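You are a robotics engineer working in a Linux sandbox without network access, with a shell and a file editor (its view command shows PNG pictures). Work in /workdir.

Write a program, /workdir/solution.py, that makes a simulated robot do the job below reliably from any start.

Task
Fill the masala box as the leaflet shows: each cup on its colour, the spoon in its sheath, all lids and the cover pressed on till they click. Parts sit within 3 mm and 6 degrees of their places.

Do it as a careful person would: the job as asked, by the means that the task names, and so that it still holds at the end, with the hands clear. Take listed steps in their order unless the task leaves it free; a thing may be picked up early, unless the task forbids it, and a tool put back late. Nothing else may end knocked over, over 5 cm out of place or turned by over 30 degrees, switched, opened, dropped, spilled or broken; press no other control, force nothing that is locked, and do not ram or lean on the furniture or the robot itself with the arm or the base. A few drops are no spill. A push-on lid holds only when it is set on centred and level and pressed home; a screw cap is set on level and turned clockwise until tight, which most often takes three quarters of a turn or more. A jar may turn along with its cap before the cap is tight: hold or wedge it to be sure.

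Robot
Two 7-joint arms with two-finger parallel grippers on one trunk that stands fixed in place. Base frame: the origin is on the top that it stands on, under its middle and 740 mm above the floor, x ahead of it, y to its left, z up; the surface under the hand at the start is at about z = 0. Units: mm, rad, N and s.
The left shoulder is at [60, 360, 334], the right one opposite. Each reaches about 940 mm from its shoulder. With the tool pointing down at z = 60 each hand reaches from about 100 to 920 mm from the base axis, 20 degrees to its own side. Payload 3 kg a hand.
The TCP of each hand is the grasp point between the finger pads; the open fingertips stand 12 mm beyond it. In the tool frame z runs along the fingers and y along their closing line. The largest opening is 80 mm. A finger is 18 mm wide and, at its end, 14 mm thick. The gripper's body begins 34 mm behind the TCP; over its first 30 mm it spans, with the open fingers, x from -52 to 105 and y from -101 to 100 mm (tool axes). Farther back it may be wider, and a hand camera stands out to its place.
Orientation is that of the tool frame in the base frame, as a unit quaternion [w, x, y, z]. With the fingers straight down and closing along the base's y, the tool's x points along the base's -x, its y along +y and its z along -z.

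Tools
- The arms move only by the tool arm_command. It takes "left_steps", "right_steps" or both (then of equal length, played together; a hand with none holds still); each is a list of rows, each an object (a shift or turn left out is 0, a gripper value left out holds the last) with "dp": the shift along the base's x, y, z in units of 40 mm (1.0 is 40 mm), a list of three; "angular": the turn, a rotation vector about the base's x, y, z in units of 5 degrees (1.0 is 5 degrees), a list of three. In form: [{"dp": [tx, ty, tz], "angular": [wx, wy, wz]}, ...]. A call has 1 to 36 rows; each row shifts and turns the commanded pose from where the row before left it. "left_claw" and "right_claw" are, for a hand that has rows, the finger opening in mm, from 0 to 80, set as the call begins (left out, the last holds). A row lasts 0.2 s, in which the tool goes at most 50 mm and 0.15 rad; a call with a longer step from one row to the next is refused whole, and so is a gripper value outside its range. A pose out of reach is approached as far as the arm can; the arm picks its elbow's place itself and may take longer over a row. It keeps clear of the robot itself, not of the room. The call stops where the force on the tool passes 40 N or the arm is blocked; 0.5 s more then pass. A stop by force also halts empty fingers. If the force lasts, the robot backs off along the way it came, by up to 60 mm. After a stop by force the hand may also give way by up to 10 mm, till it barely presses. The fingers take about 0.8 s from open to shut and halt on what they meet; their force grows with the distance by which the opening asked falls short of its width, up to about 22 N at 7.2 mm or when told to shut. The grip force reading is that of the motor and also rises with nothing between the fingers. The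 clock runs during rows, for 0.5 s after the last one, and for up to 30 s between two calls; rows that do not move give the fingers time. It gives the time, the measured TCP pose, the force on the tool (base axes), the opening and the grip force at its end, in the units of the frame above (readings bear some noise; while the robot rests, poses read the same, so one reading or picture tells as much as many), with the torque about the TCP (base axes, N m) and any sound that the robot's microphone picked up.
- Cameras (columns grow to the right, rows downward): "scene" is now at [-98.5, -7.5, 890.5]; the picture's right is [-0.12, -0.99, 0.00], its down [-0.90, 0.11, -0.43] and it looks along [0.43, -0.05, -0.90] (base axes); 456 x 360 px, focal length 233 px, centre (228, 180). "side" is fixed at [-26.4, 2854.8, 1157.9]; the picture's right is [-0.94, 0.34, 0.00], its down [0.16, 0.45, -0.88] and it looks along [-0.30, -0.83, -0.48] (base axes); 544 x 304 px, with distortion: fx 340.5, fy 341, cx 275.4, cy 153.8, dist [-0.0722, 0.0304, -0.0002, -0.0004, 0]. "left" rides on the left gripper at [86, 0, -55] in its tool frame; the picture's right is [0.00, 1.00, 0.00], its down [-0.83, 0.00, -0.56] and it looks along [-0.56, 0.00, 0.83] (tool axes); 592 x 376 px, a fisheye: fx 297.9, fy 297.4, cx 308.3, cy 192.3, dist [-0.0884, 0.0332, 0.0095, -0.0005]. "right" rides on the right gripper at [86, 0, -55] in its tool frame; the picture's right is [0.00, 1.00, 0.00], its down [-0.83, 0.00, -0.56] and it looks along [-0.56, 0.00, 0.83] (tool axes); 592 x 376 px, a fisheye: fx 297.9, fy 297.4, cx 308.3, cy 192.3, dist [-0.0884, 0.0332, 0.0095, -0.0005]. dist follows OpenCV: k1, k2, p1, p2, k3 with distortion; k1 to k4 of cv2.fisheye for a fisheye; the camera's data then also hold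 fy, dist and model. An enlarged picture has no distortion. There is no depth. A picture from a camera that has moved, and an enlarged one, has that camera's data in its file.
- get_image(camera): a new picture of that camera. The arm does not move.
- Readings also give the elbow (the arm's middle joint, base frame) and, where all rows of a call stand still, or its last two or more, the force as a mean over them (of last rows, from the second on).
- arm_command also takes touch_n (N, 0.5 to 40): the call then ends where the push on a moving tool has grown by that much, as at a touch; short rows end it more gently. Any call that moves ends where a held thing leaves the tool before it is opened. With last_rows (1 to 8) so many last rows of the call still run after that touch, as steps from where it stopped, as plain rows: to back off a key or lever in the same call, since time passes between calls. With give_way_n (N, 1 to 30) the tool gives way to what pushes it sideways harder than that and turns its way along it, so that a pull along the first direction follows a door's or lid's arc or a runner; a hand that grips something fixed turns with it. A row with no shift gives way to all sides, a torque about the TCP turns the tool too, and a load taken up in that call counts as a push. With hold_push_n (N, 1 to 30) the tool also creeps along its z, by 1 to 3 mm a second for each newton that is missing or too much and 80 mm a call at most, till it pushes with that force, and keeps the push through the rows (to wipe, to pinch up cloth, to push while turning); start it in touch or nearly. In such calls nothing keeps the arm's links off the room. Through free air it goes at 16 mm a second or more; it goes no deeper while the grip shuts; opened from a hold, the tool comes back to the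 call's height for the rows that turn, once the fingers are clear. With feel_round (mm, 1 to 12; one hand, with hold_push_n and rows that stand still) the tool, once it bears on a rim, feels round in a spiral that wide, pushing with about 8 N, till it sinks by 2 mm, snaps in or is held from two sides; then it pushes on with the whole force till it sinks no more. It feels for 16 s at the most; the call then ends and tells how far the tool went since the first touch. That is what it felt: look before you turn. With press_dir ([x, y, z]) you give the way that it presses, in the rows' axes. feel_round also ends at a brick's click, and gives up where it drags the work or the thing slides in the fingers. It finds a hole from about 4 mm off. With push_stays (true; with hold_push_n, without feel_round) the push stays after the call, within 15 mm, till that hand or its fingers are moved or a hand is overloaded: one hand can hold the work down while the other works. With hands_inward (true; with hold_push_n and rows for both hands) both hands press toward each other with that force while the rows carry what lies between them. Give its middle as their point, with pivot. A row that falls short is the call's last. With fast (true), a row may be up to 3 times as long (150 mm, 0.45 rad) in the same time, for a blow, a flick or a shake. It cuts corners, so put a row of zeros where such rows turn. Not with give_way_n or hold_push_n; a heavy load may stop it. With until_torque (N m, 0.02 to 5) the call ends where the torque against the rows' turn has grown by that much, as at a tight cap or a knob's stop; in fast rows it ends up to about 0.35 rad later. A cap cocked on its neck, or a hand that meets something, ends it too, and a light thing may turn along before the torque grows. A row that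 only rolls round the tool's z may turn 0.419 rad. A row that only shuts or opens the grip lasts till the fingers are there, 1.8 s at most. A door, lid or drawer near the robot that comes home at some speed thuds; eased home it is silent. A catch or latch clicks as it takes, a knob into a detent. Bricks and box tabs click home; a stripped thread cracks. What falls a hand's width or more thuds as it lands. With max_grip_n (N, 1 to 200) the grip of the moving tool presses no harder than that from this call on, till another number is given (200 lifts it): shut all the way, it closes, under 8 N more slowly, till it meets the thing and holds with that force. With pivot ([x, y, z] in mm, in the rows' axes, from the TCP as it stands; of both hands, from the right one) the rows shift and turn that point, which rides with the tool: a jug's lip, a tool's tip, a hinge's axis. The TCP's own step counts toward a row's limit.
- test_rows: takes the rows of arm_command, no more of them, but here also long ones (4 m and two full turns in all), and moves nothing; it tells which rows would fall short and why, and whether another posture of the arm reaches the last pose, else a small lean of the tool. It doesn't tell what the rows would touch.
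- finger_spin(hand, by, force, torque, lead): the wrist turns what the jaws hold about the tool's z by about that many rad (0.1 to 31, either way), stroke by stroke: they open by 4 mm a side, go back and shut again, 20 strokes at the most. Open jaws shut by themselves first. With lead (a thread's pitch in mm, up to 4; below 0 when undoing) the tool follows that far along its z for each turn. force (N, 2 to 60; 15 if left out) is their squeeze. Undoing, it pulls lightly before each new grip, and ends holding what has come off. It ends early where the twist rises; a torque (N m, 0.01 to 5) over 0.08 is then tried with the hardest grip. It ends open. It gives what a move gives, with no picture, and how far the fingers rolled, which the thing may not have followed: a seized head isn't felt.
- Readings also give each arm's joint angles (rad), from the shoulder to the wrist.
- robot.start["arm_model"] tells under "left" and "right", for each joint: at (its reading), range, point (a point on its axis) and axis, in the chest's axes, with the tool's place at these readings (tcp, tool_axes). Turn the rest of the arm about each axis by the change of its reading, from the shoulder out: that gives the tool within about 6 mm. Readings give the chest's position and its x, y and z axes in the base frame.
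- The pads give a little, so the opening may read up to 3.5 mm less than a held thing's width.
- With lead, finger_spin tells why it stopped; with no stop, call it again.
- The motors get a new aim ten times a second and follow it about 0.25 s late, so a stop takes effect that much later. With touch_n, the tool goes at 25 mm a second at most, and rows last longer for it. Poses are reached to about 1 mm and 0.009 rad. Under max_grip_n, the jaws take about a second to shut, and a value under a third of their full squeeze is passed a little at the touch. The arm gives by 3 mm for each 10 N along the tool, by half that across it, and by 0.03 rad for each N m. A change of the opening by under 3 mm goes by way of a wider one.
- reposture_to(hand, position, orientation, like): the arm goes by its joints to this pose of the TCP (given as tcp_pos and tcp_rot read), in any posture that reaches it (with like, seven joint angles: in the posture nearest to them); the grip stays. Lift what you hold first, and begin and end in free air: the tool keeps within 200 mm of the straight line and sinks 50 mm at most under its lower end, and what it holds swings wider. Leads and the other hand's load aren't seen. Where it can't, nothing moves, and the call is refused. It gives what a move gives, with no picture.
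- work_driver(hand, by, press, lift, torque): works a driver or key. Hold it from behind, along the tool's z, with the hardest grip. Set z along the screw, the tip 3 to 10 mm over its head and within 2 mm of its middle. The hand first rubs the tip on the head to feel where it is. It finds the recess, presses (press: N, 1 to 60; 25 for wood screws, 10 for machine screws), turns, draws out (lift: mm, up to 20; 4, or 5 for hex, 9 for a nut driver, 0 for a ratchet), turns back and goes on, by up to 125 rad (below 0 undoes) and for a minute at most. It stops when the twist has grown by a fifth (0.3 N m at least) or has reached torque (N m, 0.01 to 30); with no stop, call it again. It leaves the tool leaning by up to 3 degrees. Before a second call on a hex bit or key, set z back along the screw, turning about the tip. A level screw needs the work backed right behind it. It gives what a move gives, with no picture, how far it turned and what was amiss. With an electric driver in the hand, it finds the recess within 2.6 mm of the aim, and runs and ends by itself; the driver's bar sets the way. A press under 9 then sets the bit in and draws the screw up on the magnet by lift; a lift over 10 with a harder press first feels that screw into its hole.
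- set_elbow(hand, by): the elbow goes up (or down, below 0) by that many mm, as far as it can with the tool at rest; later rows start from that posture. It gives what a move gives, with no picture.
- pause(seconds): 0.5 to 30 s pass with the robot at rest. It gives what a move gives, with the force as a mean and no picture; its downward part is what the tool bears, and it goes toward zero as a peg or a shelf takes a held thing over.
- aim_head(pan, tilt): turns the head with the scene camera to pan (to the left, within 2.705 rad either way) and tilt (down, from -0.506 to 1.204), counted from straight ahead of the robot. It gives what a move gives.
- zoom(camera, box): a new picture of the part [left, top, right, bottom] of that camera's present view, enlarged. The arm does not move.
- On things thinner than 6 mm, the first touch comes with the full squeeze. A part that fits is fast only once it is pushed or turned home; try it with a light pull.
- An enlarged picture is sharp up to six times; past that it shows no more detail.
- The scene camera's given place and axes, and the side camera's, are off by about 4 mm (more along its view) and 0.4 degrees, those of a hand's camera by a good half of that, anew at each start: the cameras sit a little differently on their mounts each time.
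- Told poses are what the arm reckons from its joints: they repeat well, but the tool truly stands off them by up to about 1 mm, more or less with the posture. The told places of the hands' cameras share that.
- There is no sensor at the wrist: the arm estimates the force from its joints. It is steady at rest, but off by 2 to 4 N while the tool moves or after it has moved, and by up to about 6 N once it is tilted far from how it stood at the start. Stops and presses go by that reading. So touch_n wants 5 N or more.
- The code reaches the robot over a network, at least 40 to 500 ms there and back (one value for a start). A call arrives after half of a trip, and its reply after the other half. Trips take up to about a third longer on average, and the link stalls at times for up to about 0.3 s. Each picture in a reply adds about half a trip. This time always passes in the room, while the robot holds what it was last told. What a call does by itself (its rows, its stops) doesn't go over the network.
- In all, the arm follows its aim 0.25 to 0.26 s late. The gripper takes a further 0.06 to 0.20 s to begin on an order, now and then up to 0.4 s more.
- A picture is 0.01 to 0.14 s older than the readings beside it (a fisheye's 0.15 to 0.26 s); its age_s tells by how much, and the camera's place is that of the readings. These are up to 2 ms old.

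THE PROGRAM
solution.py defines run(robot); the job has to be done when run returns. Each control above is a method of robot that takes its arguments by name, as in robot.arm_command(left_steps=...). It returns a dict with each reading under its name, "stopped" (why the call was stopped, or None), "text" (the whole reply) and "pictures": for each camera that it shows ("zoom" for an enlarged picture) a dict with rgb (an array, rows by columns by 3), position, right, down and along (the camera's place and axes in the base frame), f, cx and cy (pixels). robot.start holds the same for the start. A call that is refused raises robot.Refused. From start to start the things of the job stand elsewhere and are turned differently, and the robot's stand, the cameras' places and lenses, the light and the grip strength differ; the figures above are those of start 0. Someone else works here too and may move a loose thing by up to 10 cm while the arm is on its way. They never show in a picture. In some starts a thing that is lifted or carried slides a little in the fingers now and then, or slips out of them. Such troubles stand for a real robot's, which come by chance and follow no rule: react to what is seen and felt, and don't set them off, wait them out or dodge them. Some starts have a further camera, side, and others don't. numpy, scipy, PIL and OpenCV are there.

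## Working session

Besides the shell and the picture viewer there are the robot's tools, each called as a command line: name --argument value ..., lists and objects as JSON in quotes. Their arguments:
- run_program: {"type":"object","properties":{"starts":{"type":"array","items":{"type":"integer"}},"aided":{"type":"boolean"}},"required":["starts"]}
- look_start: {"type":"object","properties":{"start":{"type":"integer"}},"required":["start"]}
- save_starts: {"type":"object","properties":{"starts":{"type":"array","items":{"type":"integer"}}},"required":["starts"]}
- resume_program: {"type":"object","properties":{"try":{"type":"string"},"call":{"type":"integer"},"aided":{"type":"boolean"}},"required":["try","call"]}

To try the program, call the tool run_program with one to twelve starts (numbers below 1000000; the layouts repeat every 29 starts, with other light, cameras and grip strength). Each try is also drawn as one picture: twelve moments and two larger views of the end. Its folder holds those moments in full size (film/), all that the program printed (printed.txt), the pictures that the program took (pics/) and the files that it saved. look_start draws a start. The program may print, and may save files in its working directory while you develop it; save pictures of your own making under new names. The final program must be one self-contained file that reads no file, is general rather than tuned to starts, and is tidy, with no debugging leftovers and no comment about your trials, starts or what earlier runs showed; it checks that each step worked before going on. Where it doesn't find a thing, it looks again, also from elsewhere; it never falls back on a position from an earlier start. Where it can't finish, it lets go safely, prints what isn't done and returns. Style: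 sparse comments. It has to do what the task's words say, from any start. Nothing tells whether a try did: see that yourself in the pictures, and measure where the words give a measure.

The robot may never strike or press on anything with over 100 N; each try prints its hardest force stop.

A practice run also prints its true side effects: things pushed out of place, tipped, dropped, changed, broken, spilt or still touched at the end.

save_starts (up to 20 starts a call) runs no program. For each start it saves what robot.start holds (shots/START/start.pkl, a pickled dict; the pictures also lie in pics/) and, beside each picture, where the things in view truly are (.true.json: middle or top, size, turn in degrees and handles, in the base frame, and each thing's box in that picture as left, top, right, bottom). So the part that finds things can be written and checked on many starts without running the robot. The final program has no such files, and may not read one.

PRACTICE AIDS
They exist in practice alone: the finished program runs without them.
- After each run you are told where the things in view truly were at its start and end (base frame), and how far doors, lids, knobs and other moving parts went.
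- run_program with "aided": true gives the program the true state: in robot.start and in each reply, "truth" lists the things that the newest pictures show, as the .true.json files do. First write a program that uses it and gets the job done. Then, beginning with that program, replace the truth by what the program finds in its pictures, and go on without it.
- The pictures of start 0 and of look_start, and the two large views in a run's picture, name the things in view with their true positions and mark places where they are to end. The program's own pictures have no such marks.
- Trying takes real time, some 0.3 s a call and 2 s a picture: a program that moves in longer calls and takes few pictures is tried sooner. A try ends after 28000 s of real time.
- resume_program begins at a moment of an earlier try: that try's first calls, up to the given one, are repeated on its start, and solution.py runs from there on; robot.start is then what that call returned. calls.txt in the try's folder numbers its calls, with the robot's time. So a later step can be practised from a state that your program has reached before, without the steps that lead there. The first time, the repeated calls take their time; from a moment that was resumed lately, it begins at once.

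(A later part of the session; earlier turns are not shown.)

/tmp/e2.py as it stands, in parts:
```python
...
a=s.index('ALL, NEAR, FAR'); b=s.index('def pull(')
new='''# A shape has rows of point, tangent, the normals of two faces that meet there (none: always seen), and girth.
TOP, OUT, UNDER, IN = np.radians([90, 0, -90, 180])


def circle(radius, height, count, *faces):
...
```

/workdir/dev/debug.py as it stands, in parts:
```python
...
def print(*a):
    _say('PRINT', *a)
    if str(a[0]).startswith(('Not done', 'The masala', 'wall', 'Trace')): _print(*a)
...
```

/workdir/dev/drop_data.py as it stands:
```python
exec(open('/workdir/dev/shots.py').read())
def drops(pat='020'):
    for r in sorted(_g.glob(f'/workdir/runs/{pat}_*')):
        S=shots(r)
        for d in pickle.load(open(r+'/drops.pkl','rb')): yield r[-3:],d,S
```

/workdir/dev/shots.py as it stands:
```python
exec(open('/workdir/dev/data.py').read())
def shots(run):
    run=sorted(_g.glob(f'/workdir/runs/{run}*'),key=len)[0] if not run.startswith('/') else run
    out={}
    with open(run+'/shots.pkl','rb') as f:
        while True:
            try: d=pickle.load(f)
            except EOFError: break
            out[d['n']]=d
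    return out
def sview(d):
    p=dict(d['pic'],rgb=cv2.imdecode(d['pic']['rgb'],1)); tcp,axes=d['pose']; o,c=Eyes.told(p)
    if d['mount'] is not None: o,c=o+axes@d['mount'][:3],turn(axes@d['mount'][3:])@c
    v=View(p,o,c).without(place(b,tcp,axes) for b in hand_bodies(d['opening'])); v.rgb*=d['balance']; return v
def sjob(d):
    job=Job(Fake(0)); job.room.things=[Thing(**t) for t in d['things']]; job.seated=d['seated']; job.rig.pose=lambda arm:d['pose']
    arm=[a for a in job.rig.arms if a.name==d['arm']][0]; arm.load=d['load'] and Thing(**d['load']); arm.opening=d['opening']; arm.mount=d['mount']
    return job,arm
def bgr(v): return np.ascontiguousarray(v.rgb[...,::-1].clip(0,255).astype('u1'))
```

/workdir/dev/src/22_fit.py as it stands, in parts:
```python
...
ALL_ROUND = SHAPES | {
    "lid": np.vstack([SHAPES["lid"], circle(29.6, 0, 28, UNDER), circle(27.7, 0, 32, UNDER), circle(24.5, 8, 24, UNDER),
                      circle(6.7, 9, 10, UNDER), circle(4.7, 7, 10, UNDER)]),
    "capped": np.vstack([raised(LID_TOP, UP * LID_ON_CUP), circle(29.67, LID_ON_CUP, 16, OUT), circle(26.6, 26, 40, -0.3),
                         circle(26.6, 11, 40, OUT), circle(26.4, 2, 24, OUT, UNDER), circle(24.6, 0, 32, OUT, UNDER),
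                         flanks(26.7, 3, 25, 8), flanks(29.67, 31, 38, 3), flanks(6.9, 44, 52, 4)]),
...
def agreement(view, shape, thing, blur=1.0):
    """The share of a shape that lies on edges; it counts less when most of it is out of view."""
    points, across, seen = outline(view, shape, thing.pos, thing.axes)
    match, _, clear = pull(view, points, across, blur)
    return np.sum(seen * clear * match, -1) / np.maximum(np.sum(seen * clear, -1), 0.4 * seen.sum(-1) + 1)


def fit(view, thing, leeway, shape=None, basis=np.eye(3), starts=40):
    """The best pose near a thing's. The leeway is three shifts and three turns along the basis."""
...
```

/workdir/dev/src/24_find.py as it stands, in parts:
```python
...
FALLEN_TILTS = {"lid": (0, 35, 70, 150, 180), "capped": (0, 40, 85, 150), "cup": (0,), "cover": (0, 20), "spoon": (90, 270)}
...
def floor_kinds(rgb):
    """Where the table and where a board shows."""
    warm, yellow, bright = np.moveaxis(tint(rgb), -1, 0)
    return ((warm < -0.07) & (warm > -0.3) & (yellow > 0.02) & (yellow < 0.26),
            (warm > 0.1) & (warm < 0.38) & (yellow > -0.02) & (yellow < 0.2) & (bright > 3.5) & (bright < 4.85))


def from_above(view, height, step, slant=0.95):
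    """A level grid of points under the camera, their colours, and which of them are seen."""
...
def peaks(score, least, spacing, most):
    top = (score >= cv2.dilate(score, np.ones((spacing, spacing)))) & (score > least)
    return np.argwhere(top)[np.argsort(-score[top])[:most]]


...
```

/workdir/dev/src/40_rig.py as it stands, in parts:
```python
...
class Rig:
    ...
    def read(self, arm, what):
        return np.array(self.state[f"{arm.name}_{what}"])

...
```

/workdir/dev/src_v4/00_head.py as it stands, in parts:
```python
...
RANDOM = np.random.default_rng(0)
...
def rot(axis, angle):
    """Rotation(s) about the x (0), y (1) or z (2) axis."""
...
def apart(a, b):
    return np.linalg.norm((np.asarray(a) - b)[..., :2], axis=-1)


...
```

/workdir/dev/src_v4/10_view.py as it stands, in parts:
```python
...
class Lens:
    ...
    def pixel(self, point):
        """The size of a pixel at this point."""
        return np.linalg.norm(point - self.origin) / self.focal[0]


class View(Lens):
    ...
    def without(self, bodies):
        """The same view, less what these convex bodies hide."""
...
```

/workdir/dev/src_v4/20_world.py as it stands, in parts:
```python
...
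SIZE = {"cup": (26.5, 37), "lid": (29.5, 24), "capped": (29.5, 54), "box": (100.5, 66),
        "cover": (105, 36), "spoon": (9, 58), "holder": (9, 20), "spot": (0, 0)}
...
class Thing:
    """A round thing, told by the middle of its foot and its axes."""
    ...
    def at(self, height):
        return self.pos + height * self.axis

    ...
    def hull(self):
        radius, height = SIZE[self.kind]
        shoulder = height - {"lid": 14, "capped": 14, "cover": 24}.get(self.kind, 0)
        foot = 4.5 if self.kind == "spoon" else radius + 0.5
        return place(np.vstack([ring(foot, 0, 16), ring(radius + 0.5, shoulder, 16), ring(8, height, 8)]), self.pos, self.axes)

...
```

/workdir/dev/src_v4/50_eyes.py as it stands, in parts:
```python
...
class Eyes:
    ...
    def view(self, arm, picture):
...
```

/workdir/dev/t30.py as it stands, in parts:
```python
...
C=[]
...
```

View /workdir/runs/014_start4/film.png

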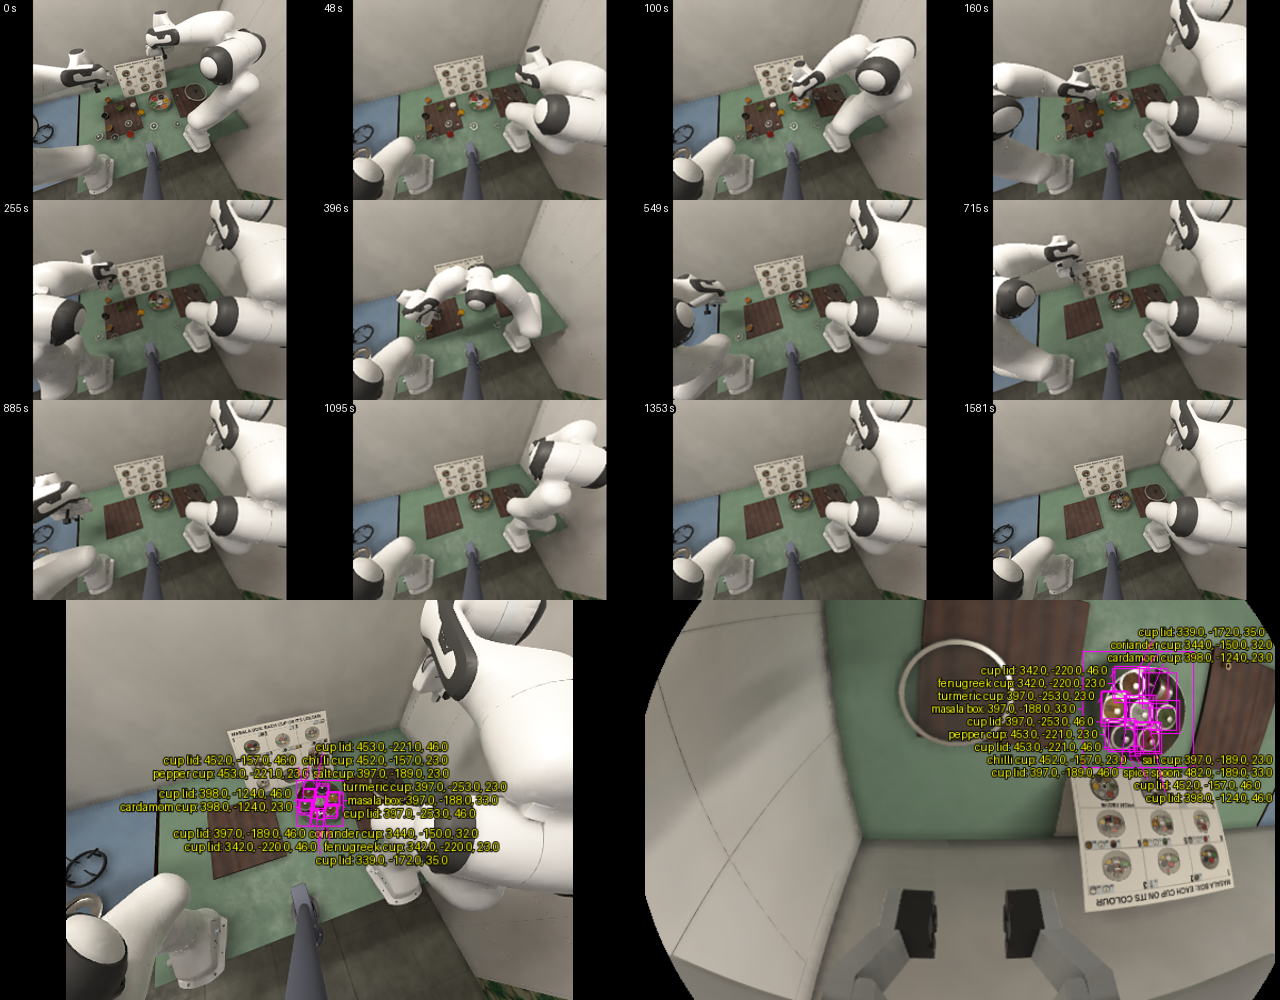

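```bash
cd /workdir; cat > dev/t49.py <<'P'
exec(open('/workdir/dev/drop_data.py').read())
def strays(view, things, dbg=None):
    points, rgb, seen = from_above(view.without(t.hull() for t in things), 15, 2.5, 0.85)
    floor = np.any(floor_kinds(rgb), 0) & seen
    odd, floor = (seen & ~floor).astype(np.float32), floor.astype(np.float32)
    odd=cv2.morphologyEx(odd,cv2.MORPH_OPEN,np.ones((OPEN,OPEN)))
    inner, outer = (cv2.blur(odd, (n, n)) * n * n for n in (27, 45))
    score = (inner - 1.0 * (outer - inner)) * 6.25
    if dbg is not None: dbg.append(np.hstack([rgb[...,::-1].clip(0,255).astype('u1')*seen[...,None],np.dstack([odd*255,odd*255,seen*60]).astype('u1')]))
    return [(points[i, j],score[i,j]) for i, j in peaks(cv2.GaussianBlur(score,None,2), 150, 21, 6)]
OPEN=int(sys.argv[1]); ims=[]
for r,d,S in drops():
    t=d['true']
    if not t: continue
    s=S[d['wide']]; v=sview(s); c=np.array(t['centre'],float); things=[Thing(**u) for u in s['things']]
    if any(u.kind=='box' and apart(u.pos,c)<105 for u in things): continue
    dbg=[]; C=strays(v,things,dbg); c15=c+(v.origin-c)*(15-c[2])/(v.origin-c)[2]
    k=[i for i,(p,sc) in enumerate(C) if apart(p,c15)<25]
    print(r,d['kind'],d['tag'],t['tilt'],'rank',k,'err',[round(apart(C[i][0],c15)) for i in k],[int(sc) for p,sc in C])
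    if not k or k[0]>1: ims.append(cv2.resize(dbg[0],(560,280)))
while len(ims)%3: ims.append(0*ims[0])
cv2.imwrite('/workdir/dev/a.png',np.vstack([np.hstack(ims[i:i+3]) for i in range(0,min(len(ims),12),3)]))
P
python dev/t49.py 1
```

```text
401 capped table 85 rank [0] err [4] [2887, 225, 168, 168]
402 capped table 85 rank [0] err [3] [3150, 1018, 1018, 718, 718, 256]
402 lid cup 48 rank [1] err [7] [2081, 1406, 312, 262, 262, 262]
403 spoon table 90 rank [2] err [12] [943, 831, 362, 293, 293, 293]
403 capped table 85 rank [0] err [2] [2675, 1412, 581]
403 lid cup 17 rank [1] err [3] [1737, 1631, 1025, 843]
403 lid table 180 rank [0] err [6] [2593, 1512, 868, 681, 256]
403 capped table 0 rank [0] err [4] [3531, 1568, 450, 206, 181, 168]
403 lid table 0 rank [0] err [1] [3162, 1056, 1018, 681, 224, 187]
404 lid cup 50 rank [3] err [12] [1312, 1000, 781, 637, 237, 237]
405 capped table 149 rank [0] err [1] [3262, 1837, 2250, 1737, 1168, 1012]
405 lid cup 31 rank [3] err [4] [2700, 2525, 2775, 1256, 1143, 843]
405 capped table 85 rank [0] err [2] [3093, 1600, 1237, 637, 200, 187]
405 lid table 180 rank [0] err [3] [1456, 1187, 187]
405 lid cup 17 rank [0] err [3] [1675, 1137, 893, 400, 312, 187]
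406 capped table 0 rank [0] err [2] [3256, 1231, 468]
406 lid cup 62 rank [2] err [3] [1668, 1437, 706, 693, 412]
407 lid box 180 rank [2] err [5] [1900, 1549, 1449, 1375, 193, 206]
407 lid cup 46 rank [0] err [5] [1931, 1737, 1037, 1031, 575, 181]
407 lid table 150 rank [0] err [10] [1299, 1187, 837]
407 capped table 0 rank [0] err [5] [3437, 1012, 824, 824, 887, 793]
407 capped table 149 rank [0] err [1] [3300, 1712, 1631, 981, 312]
408 capped table 85 rank [0] err [3] [2462, 1575, 293]
409 spoon table 90 rank [0] err [13] [468, 256, 193]
409 lid cup 0 rank [0] err [4] [2806, 1437, 612, 674, 506, 431]
410 lid cup 180 rank [0] err [4] [3218, 2981, 1287, 656, 637, 606]
410 capped table 84 rank [0] err [4] [3018, 1787, 1343, 218, 187, 193]
411 lid cup 180 rank [0] err [3] [1250, 1118, 993, 781, 556, 556]
411 lid table 150 rank [0] err [3] [1500, 1475, 1318, 1000, 987]
411 capped table 0 rank [0] err [4] [3443, 1050, 893, 212]
411 capped table 85 rank [0] err [3] [2775, 1781, 1537, 1475, 725, 706]
412 lid cup 65 rank [2] err [11] [1637, 1631, 993, 187]
412 capped table 85 rank [0] err [6] [2893, 181]
```

View /workdir/dev/a.png

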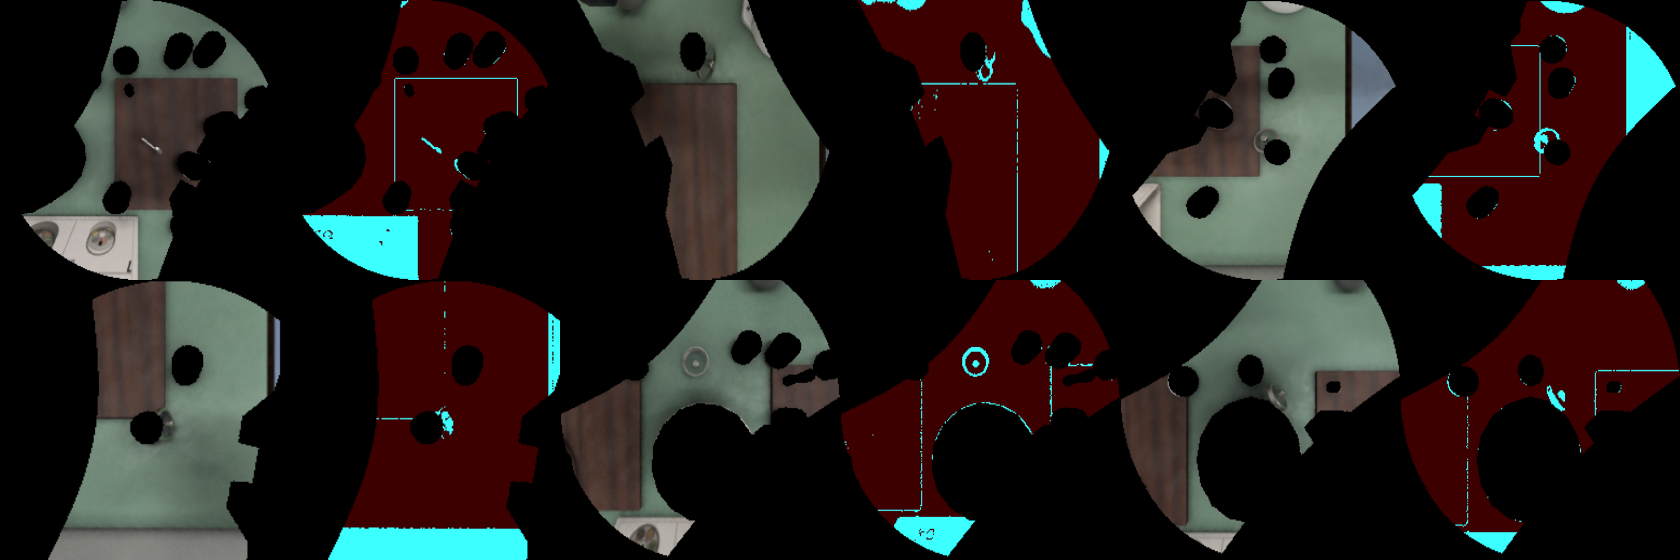

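```bash
cd /workdir; cat > dev/t50.py <<'P'
exec(open('/workdir/dev/drop_data.py').read())
def any_way_up(view, kind, middle, leeway, count=150):
    """Fits a thing that may lean or lie in any way, with its middle near a point."""
    shape, half = ALL_ROUND[kind], SIZE[kind][1] / 2
    n=N
    tilt = np.radians(RANDOM.choice(FALLEN_TILTS[kind], n) + RANDOM.normal(0, 6, n))
    axes = rot(2, RANDOM.uniform(-np.pi, np.pi, n)) @ rot(1, tilt)
    pos = middle + RANDOM.uniform(-1, 1, (n, 3)) * leeway - half * axes[..., 2]
    blur = 2.0 ** np.round(np.log2(B / view.pixel(middle)))
    rough = np.concatenate([agreement(view, shape[::4], Thing(kind, pos[i], axes[i]), blur) for i in np.array_split(np.arange(n), n // 2000)])
    found = [fit(view, Thing(kind, pos[i], axes[i]), [7, 7, 14, 0.25, 0.25, 0.25], shape, starts=12) for i in np.argsort(-rough)[:K]]
    found.sort(key=lambda t: -t.score)
    return max((fit(view, t, [3, 3, 8, 0.15, 0.15, 0.1], shape, starts=24) for t in found[:4]), key=lambda t: t.score)
N,B,K=map(float,sys.argv[2:5]); N=int(N); K=int(K)
R=np.random.default_rng(1); ok=0; n=0
for r,d,S in drops():
    t=d['true']
    if not d['zooms'] or d['kind'] not in sys.argv[1]: continue
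    v=sview(S[d['zooms'][0]]); c=np.array(t['centre'],float); k=d['kind']; t0=time.time()
    mid=c+(v.origin-c)*(30-c[2])/(v.origin-c)[2]+R.uniform(-10,10,3)*[1,1,0]
    f=any_way_up(v,k,mid,[18,18,18]); h=18.5 if k=='capped' else SIZE[k][1]/2
    good=np.linalg.norm((f.at(h)-c)*[1,1,0.5])<5 and abs(t['tilt']-np.degrees(f.tilt))<8; ok+=good; n+=1
    if not good or f.score<0.5: print(r,k,d['tag'],'tilt %d/%d'%(t['tilt'],np.degrees(f.tilt)),'err',(f.at(h)-c).round(0),'s%.2f'%f.score,'%.0fs'%(time.time()-t0),good,flush=True)
print(ok,n)
P
(python dev/t50.py "capped lid spoon" 20000 2.5 30 > /tmp/a.txt &  python dev/t50.py "capped lid spoon" 20000 5 30 > /tmp/b.txt; wait); cat /tmp/a.txt; echo; cat /tmp/b.txt
```

```text
401 lid box tilt 90/79 err [-6.  2.  2.] s0.54 2s False
402 lid box tilt 0/179 err [-0.  1. -7.] s0.51 2s False
403 spoon table tilt 90/80 err [ 0. -1. -5.] s0.54 1s False
404 capped box tilt 84/178 err [ -2.   4. -14.] s0.38 2s False
409 spoon table tilt 90/65 err [-2. -3. 13.] s0.58 1s False
410 capped box tilt 84/172 err [-6. -2. 26.] s0.31 3s False
411 capped box tilt 74/176 err [9. 9. 7.] s0.46 2s False
411 lid table tilt 150/11 err [ 0. -0.  4.] s0.56 2s False
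412 lid box tilt 11/2 err [ -6. -13. -17.] s0.75 2s False
412 lid cup tilt 65/65 err [-0.  2. -1.] s0.48 2s True
35 44

401 lid box tilt 90/79 err [-6.  5. -1.] s0.49 2s False
401 capped table tilt 85/167 err [ 1. -0.  0.] s0.26 2s False
402 lid box tilt 0/179 err [-0.  1. -7.] s0.53 2s False
402 capped table tilt 85/168 err [-2.  1. -1.] s0.25 2s False
403 capped table tilt 85/167 err [ 1.  2. -5.] s0.22 2s False
403 capped table tilt 0/160 err [-1.  2.  5.] s0.55 2s False
404 capped box tilt 84/170 err [-2.  3.  1.] s0.37 2s False
405 capped table tilt 85/165 err [ -5.   6. -25.] s0.26 2s False
405 lid table tilt 180/5 err [0. 1. 3.] s0.60 2s False
406 lid box tilt 150/22 err [-0.  0. -3.] s0.55 2s False
406 capped table tilt 0/172 err [-2. -1.  0.] s0.56 2s False
407 lid table tilt 150/30 err [-1. -9.  8.] s0.45 2s False
408 capped table tilt 85/160 err [-3.  2. -7.] s0.28 2s False
410 capped box tilt 84/160 err [-8.  2. 14.] s0.31 3s False
410 lid cup tilt 180/16 err [1. 0. 1.] s0.63 2s False
410 capped table tilt 84/156 err [ 3.  3. 10.] s0.24 2s False
411 capped box tilt 74/150 err [12.  5. 20.] s0.35 3s False
411 capped table tilt 0/159 err [-2. -0.  4.] s0.55 2s False
411 capped table tilt 85/163 err [ -1. -10. -24.] s0.24 3s False
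412 lid cup tilt 65/65 err [-0.  2. -0.] s0.48 2s True
412 capped table tilt 85/147 err [ 3. -9.  9.] s0.22 2s False
24 44
```

```bash
cd /workdir; python - <<'P'
s=open('/workdir/dev/t50.py').read()
a=s.index('    shape, half'); b=s.index('    found.sort')
s=s[:a]+'''    shape, found = ALL_ROUND[kind], []
    blur = 2.0 ** np.round(np.log2(B / view.pixel(middle)))
    for tilt in FALLEN_TILTS[kind]:
        axes = rot(2, RANDOM.uniform(-np.pi, np.pi, N)) @ rot(1, np.radians(RANDOM.normal(tilt, 5, N)))
        pos = middle + RANDOM.uniform(-1, 1, (N, 3)) * leeway - SIZE[kind][1] / 2 * axes[..., 2]
        rough = agreement(view, shape[::5], Thing(kind, pos, axes), blur)
        found += [fit(view, Thing(kind, pos[i], axes[i]), [6, 6, 14, 0.25, 0.25, 0.25], shape, starts=12) for i in np.argsort(-rough)[:K]]
'''+s[b:]
open('/workdir/dev/t50.py','w').write(s)
P
(python dev/t50.py "capped lid spoon" 8000 2.2 10 > /tmp/a.txt &  python dev/t50.py "capped lid spoon" 8000 1.2 10 > /tmp/b.txt; wait); cat /tmp/a.txt; echo; cat /tmp/b.txt
```

```text
401 lid box tilt 90/78 err [-3.  1. -6.] s0.53 3s False
402 lid box tilt 0/0 err [ -1.   0. -44.] s0.44 3s False
403 spoon table tilt 90/81 err [ 0. -1. -7.] s0.55 1s False
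404 capped box tilt 84/85 err [2. 6. 7.] s0.45 3s False
409 lid cup tilt 0/91 err [ 3. 12. 37.] s0.72 3s False
410 capped box tilt 84/92 err [-10.  11.  -9.] s0.36 3s False
411 capped box tilt 74/168 err [  8.   8. -12.] s0.38 3s False
412 lid cup tilt 65/84 err [ 14. -17.  -8.] s0.44 3s False
36 44

401 lid box tilt 90/78 err [ 14.   3. -23.] s0.51 3s False
402 lid box tilt 0/0 err [ -1.   0. -44.] s0.45 3s False
402 capped table tilt 85/89 err [  0.   2. -10.] s0.33 3s False
409 spoon table tilt 90/76 err [-1. -2.  6.] s0.54 1s False
411 capped box tilt 74/167 err [8. 8. 9.] s0.39 3s False
412 lid cup tilt 65/65 err [-0.  2. -1.] s0.48 3s True
39 44
```

```bash
cd /workdir; ls; ls dev dev/src; wc -l dev/src/*.py; cat dev/build.sh; cat dev/debug.py
```

```text
dev
pics
runs
shots
solution.py
start0
dev:
a.png
b.png
build.sh
collect.py
core.py
ctx.sh
data.py
debug.py
drop_data.py
drops.py
geo0.py
good_021.py
kin0.py
kin1.py
lib0.py
mont.py
o1.txt
o2.txt
probe.pkl
probe.py
probe2.py
probe3.py
rep.sh
rooms.pkl
sheet.py
sheet0.png
sheet1.png
shots.py
show.py
src
src_v1
src_v2
src_v3
src_v4
sub.py
t1.py
t10.py
t11.py
t12.py
t13.py
t14.py
t15.py
t16.py
t17.py
t18.py
t19.py
t2.py
t20.py
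t21.py
t22.py
t23.py
t24.py
t25.py
t26.py
t27.py
t28.py
t29.py
t3.py
t30.py
t31.py
t32.py
t33.py
t34.py
t35.py
t36.py
t37.py
t38.py
t39.py
t4.py
t40.py
t41.py
t42.py
t43.py
t44.py
t45.py
t46.py
t47.py
t48.py
t49.py
t5.py
t50.py
t6.py
t7.py
t8.py
t9.py

dev/src:
00_head.py
10_view.py
20_world.py
22_fit.py
24_find.py
26_mount.py
30_arm.py
40_rig.py
50_eyes.py
55_grips.py
60_job.py
   92 dev/src/00_head.py
   91 dev/src/10_view.py
  100 dev/src/20_world.py
  116 dev/src/22_fit.py
  265 dev/src/24_find.py
   18 dev/src/26_mount.py
   96 dev/src/30_arm.py
  263 dev/src/40_rig.py
   71 dev/src/50_eyes.py
   78 dev/src/55_grips.py
  477 dev/src/60_job.py
 1667 total
#!/bin/bash
# build.sh [debug [extra.py]]
cd /workdir
python - "$@" <<'P'
import glob,sys
parts=[open(f).read().strip('\n') for f in sorted(glob.glob('dev/src/*.py'))]
s='\n\n\n'.join(parts)+'\n'
if len(sys.argv)>1: s+=open('dev/debug.py').read()
for f in sys.argv[2:]: s+='\n'+open(f).read()
open('solution.py','w').write(s); compile(s,'solution.py','exec'); print(len(s.split('\n')),'lines')
P


# ================= dev only
import pickle as _pk, time as _tm, traceback as _tb
np.set_printoptions(precision=1, suppress=True, linewidth=200)
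_LOG = dict(truth={}, n=0, shots=[], t0=_tm.time(), depth=0)
_NAMES = {'box': 'masala box', 'lid': 'cup lid', 'spoon': 'spice spoon', 'cover': 'window cover'}
def _true(t):
    T = _LOG.get('last') or []
    name = _NAMES.get(t.kind, f'{t.spice} cup')
    h = 18.5 if t.kind == 'capped' else SIZE[t.kind][1] / 2
    c = [u for u in T if u['name'] == name]
    if not c: return ''
    u = min(c, key=lambda u: np.linalg.norm(t.at(h) - u['centre']))
    return f" err {t.at(h) - u['centre']} tilt {u['tilt']}" + (f" yaw {u['yaw'] + 90}" if t.kind in ('box', 'spoon') else '')
def _d(x):
    if isinstance(x, Thing): return f"<{x.kind}{' ' + x.spice if x.spice else ''} {x.pos} t{np.degrees(x.tilt):.1f}" + (f" y{np.degrees(np.arctan2(x.axes[1, 0], x.axes[0, 0])):.1f}" if x.kind in ('box', 'spoon') else '') + f" s{x.score:.2f}>"
    if isinstance(x, Arm): return x.name
    if isinstance(x, Berth): return 'B' + _d(x.on)
    if isinstance(x, Approach): return f"way {x.end} lean {np.degrees(between(x.axes[:, 2], -UP)):.0f} yaw {np.degrees(np.arctan2(-x.axes[1, 0], -x.axes[0, 0])):.0f}"
    if isinstance(x, (tuple, list)): return '(' + ', '.join(map(_d, x[:4])) + ')'
    if isinstance(x, (float, np.floating)): return f'{x:.1f}'
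    if isinstance(x, (str, int, bool, np.bool_)) or x is None: return str(x)
    return '.'
_print = print
def _say(*a):
    with open('log.txt', 'a') as fh: _print(f"[{_LOG['n']:3d} {_LOG.get('t', 0):3.0f}]" + '  ' * _LOG['depth'], *a, file=fh)
def print(*a):
    _say('PRINT', *a)
    if str(a[0]).startswith(('Not done', 'The masala', 'wall', 'Trace')): _print(*a)
class _Spy:
    def __init__(s, r): s.r, s.start, s.Refused = r, r.start, r.Refused
    def __getattr__(s, k):
        def f(**a):
            out = getattr(s.r, k)(**a)
            _LOG['n'] += 1; _LOG['t'] = out.get('time', _LOG.get('t'))
            if a.get('feel_round') or a.get('hold_push_n'): _say('!', {q: v for q, v in a.items() if 'steps' not in q}, [l[:200] for l in out['text'].split('\n') if not l.startswith(('left', 'right', 'chest', 'head', 'time', 'truth'))], [out[h[:-5] + 'tcp_pos'] for h in a if 'steps' in h])
            if out.get('truth') and out.get('pictures'): _LOG['last'] = out['truth']
            odd = [l for l in out['text'].split('\n') if l.startswith('heard') or 'reach' in l and 'every row is in' not in l]
            if out.get('stopped') or odd: _say('!', k, (out.get('stopped') or '').replace('the force on the tool changed by as much as was asked', 'TOUCH')[:(46 if 'changed by as' in (out.get('stopped') or '') else 250)], [o[:160] for o in odd])
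            return out
        return f
def _wrap(cls, name, pre=False, post=True):
    f = getattr(cls, name)
    def g(self, *a, **k):
        if pre: _say(name, _d(a))
        _LOG['depth'] += pre
        try: out = f(self, *a, **k)
        finally: _LOG['depth'] -= pre
        if post: _say(name, '->', _d(out), post(self, out, *a) if callable(post) else '')
        return out
    setattr(cls, name, g)
for _n in ('pick', 'put_down', 'search', 'press_on', 'set_in', 'fill', 'clear_hands', 'shift'): _wrap(Job, _n, True, False)
_wrap(Job, 'survey', True, lambda s, o: ''.join('\n        ' + _d(t) for t in s.room.things) + f' {s.room.right_wall} {s.room.back_wall} {np.array(s.room.leaflet)}')
_wrap(Job, 'calibrate', False, lambda s, o, arm: f'{arm.name} {arm.mount[:3]} {np.degrees(arm.mount[3:]) * 10}')
_wrap(Job, 'measure', False, lambda s, o, v, b: _true(o) if o else '')
_wrap(Job, 'measure_load', False, lambda s, o, arm, v: f'{arm.load.pos} ax {np.degrees(arm.load.axis[:2])} s{arm.load.score:.2f}' + _true(arm.load.carried(*s.rig.pose(arm))))
_wrap(Job, 'lower', False, lambda s, o, arm, way, *b: f"{_d(way)} off {s.rig.pose(arm)[0] - way.end} F {s.rig.read(arm, 'wrist_force')}")
_wrap(Job, 'choose', False, lambda s, o, *a: f'pitch {np.degrees(np.arctan2(o[1].axis[0], -o[1].axis[2])):.0f}' if o[0] else '')
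_wrap(Rig, 'grip', False)
_wrap(Job, 'sits', False, lambda s, o, arm, t, b: f'{_d(t)} box' + _true(b.on))
_wrap(Job, 'inspect', False, lambda s, o, arm, t: f'{arm.name} {_d(t)}' + _true(t))
_call = Rig.call
def _call2(self, arm, control, **k):
    try: return _call(self, arm, control, **k)
    except NoWay as e:
        _say('REFUSED', arm.name, e, self.joints(arm).round(2).tolist(), np.round(k.get('like', 0), 2).tolist(), self.pose(arm)[0], np.array(k.get('position', 0))); raise
    except Lost as e:
        _say('SLIP', arm.name, control, self.pose(arm)[0]); raise
Rig.call = _call2
_reaches = Rig.reaches
def _reaches2(self, arm, way):
    ok = _reaches(self, arm, way)
    if not ok: _say('UNREACHED', arm.name, _d(way), self.joints(arm).round(2).tolist())
    return ok
Rig.reaches = _reaches2
def _keep(f):
    def g(self, arm, picture):
        v = f(self, arm, picture)
        if _KEEP:
            pic = dict(picture, rgb=cv2.imencode('.png', picture['rgb'])[1])
            with open('shots.pkl', 'ab') as fh:
                _pk.dump(dict(n=_LOG['n'], arm=arm.name, pic=pic, pose=self.rig.pose(arm), opening=arm.opening, mount=arm.mount, balance=self.balance[arm], load=arm.load and vars(arm.load), truth=_LOG.get('last'),
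                              things=[vars(t).copy() for t in self.rig.room.things], seated=list(_LOG['job'].seated)), fh)
        return v
    return g
_KEEP = True
Eyes.view = _keep(Eyes.view)
_init = Job.__init__
def _init2(self, robot): _init(self, robot); _LOG['job'] = self
Job.__init__ = _init2
_run = run
def run(robot):
    try: _run(_Spy(robot))
    except Exception: print(_tb.format_exc())
    print('wall %.0f cpu %.0f calls %d rss %d' % (_tm.time() - _LOG['t0'], _tm.process_time(), _LOG['n'], __import__('resource').getrusage(0).ru_maxrss / 1024))
```

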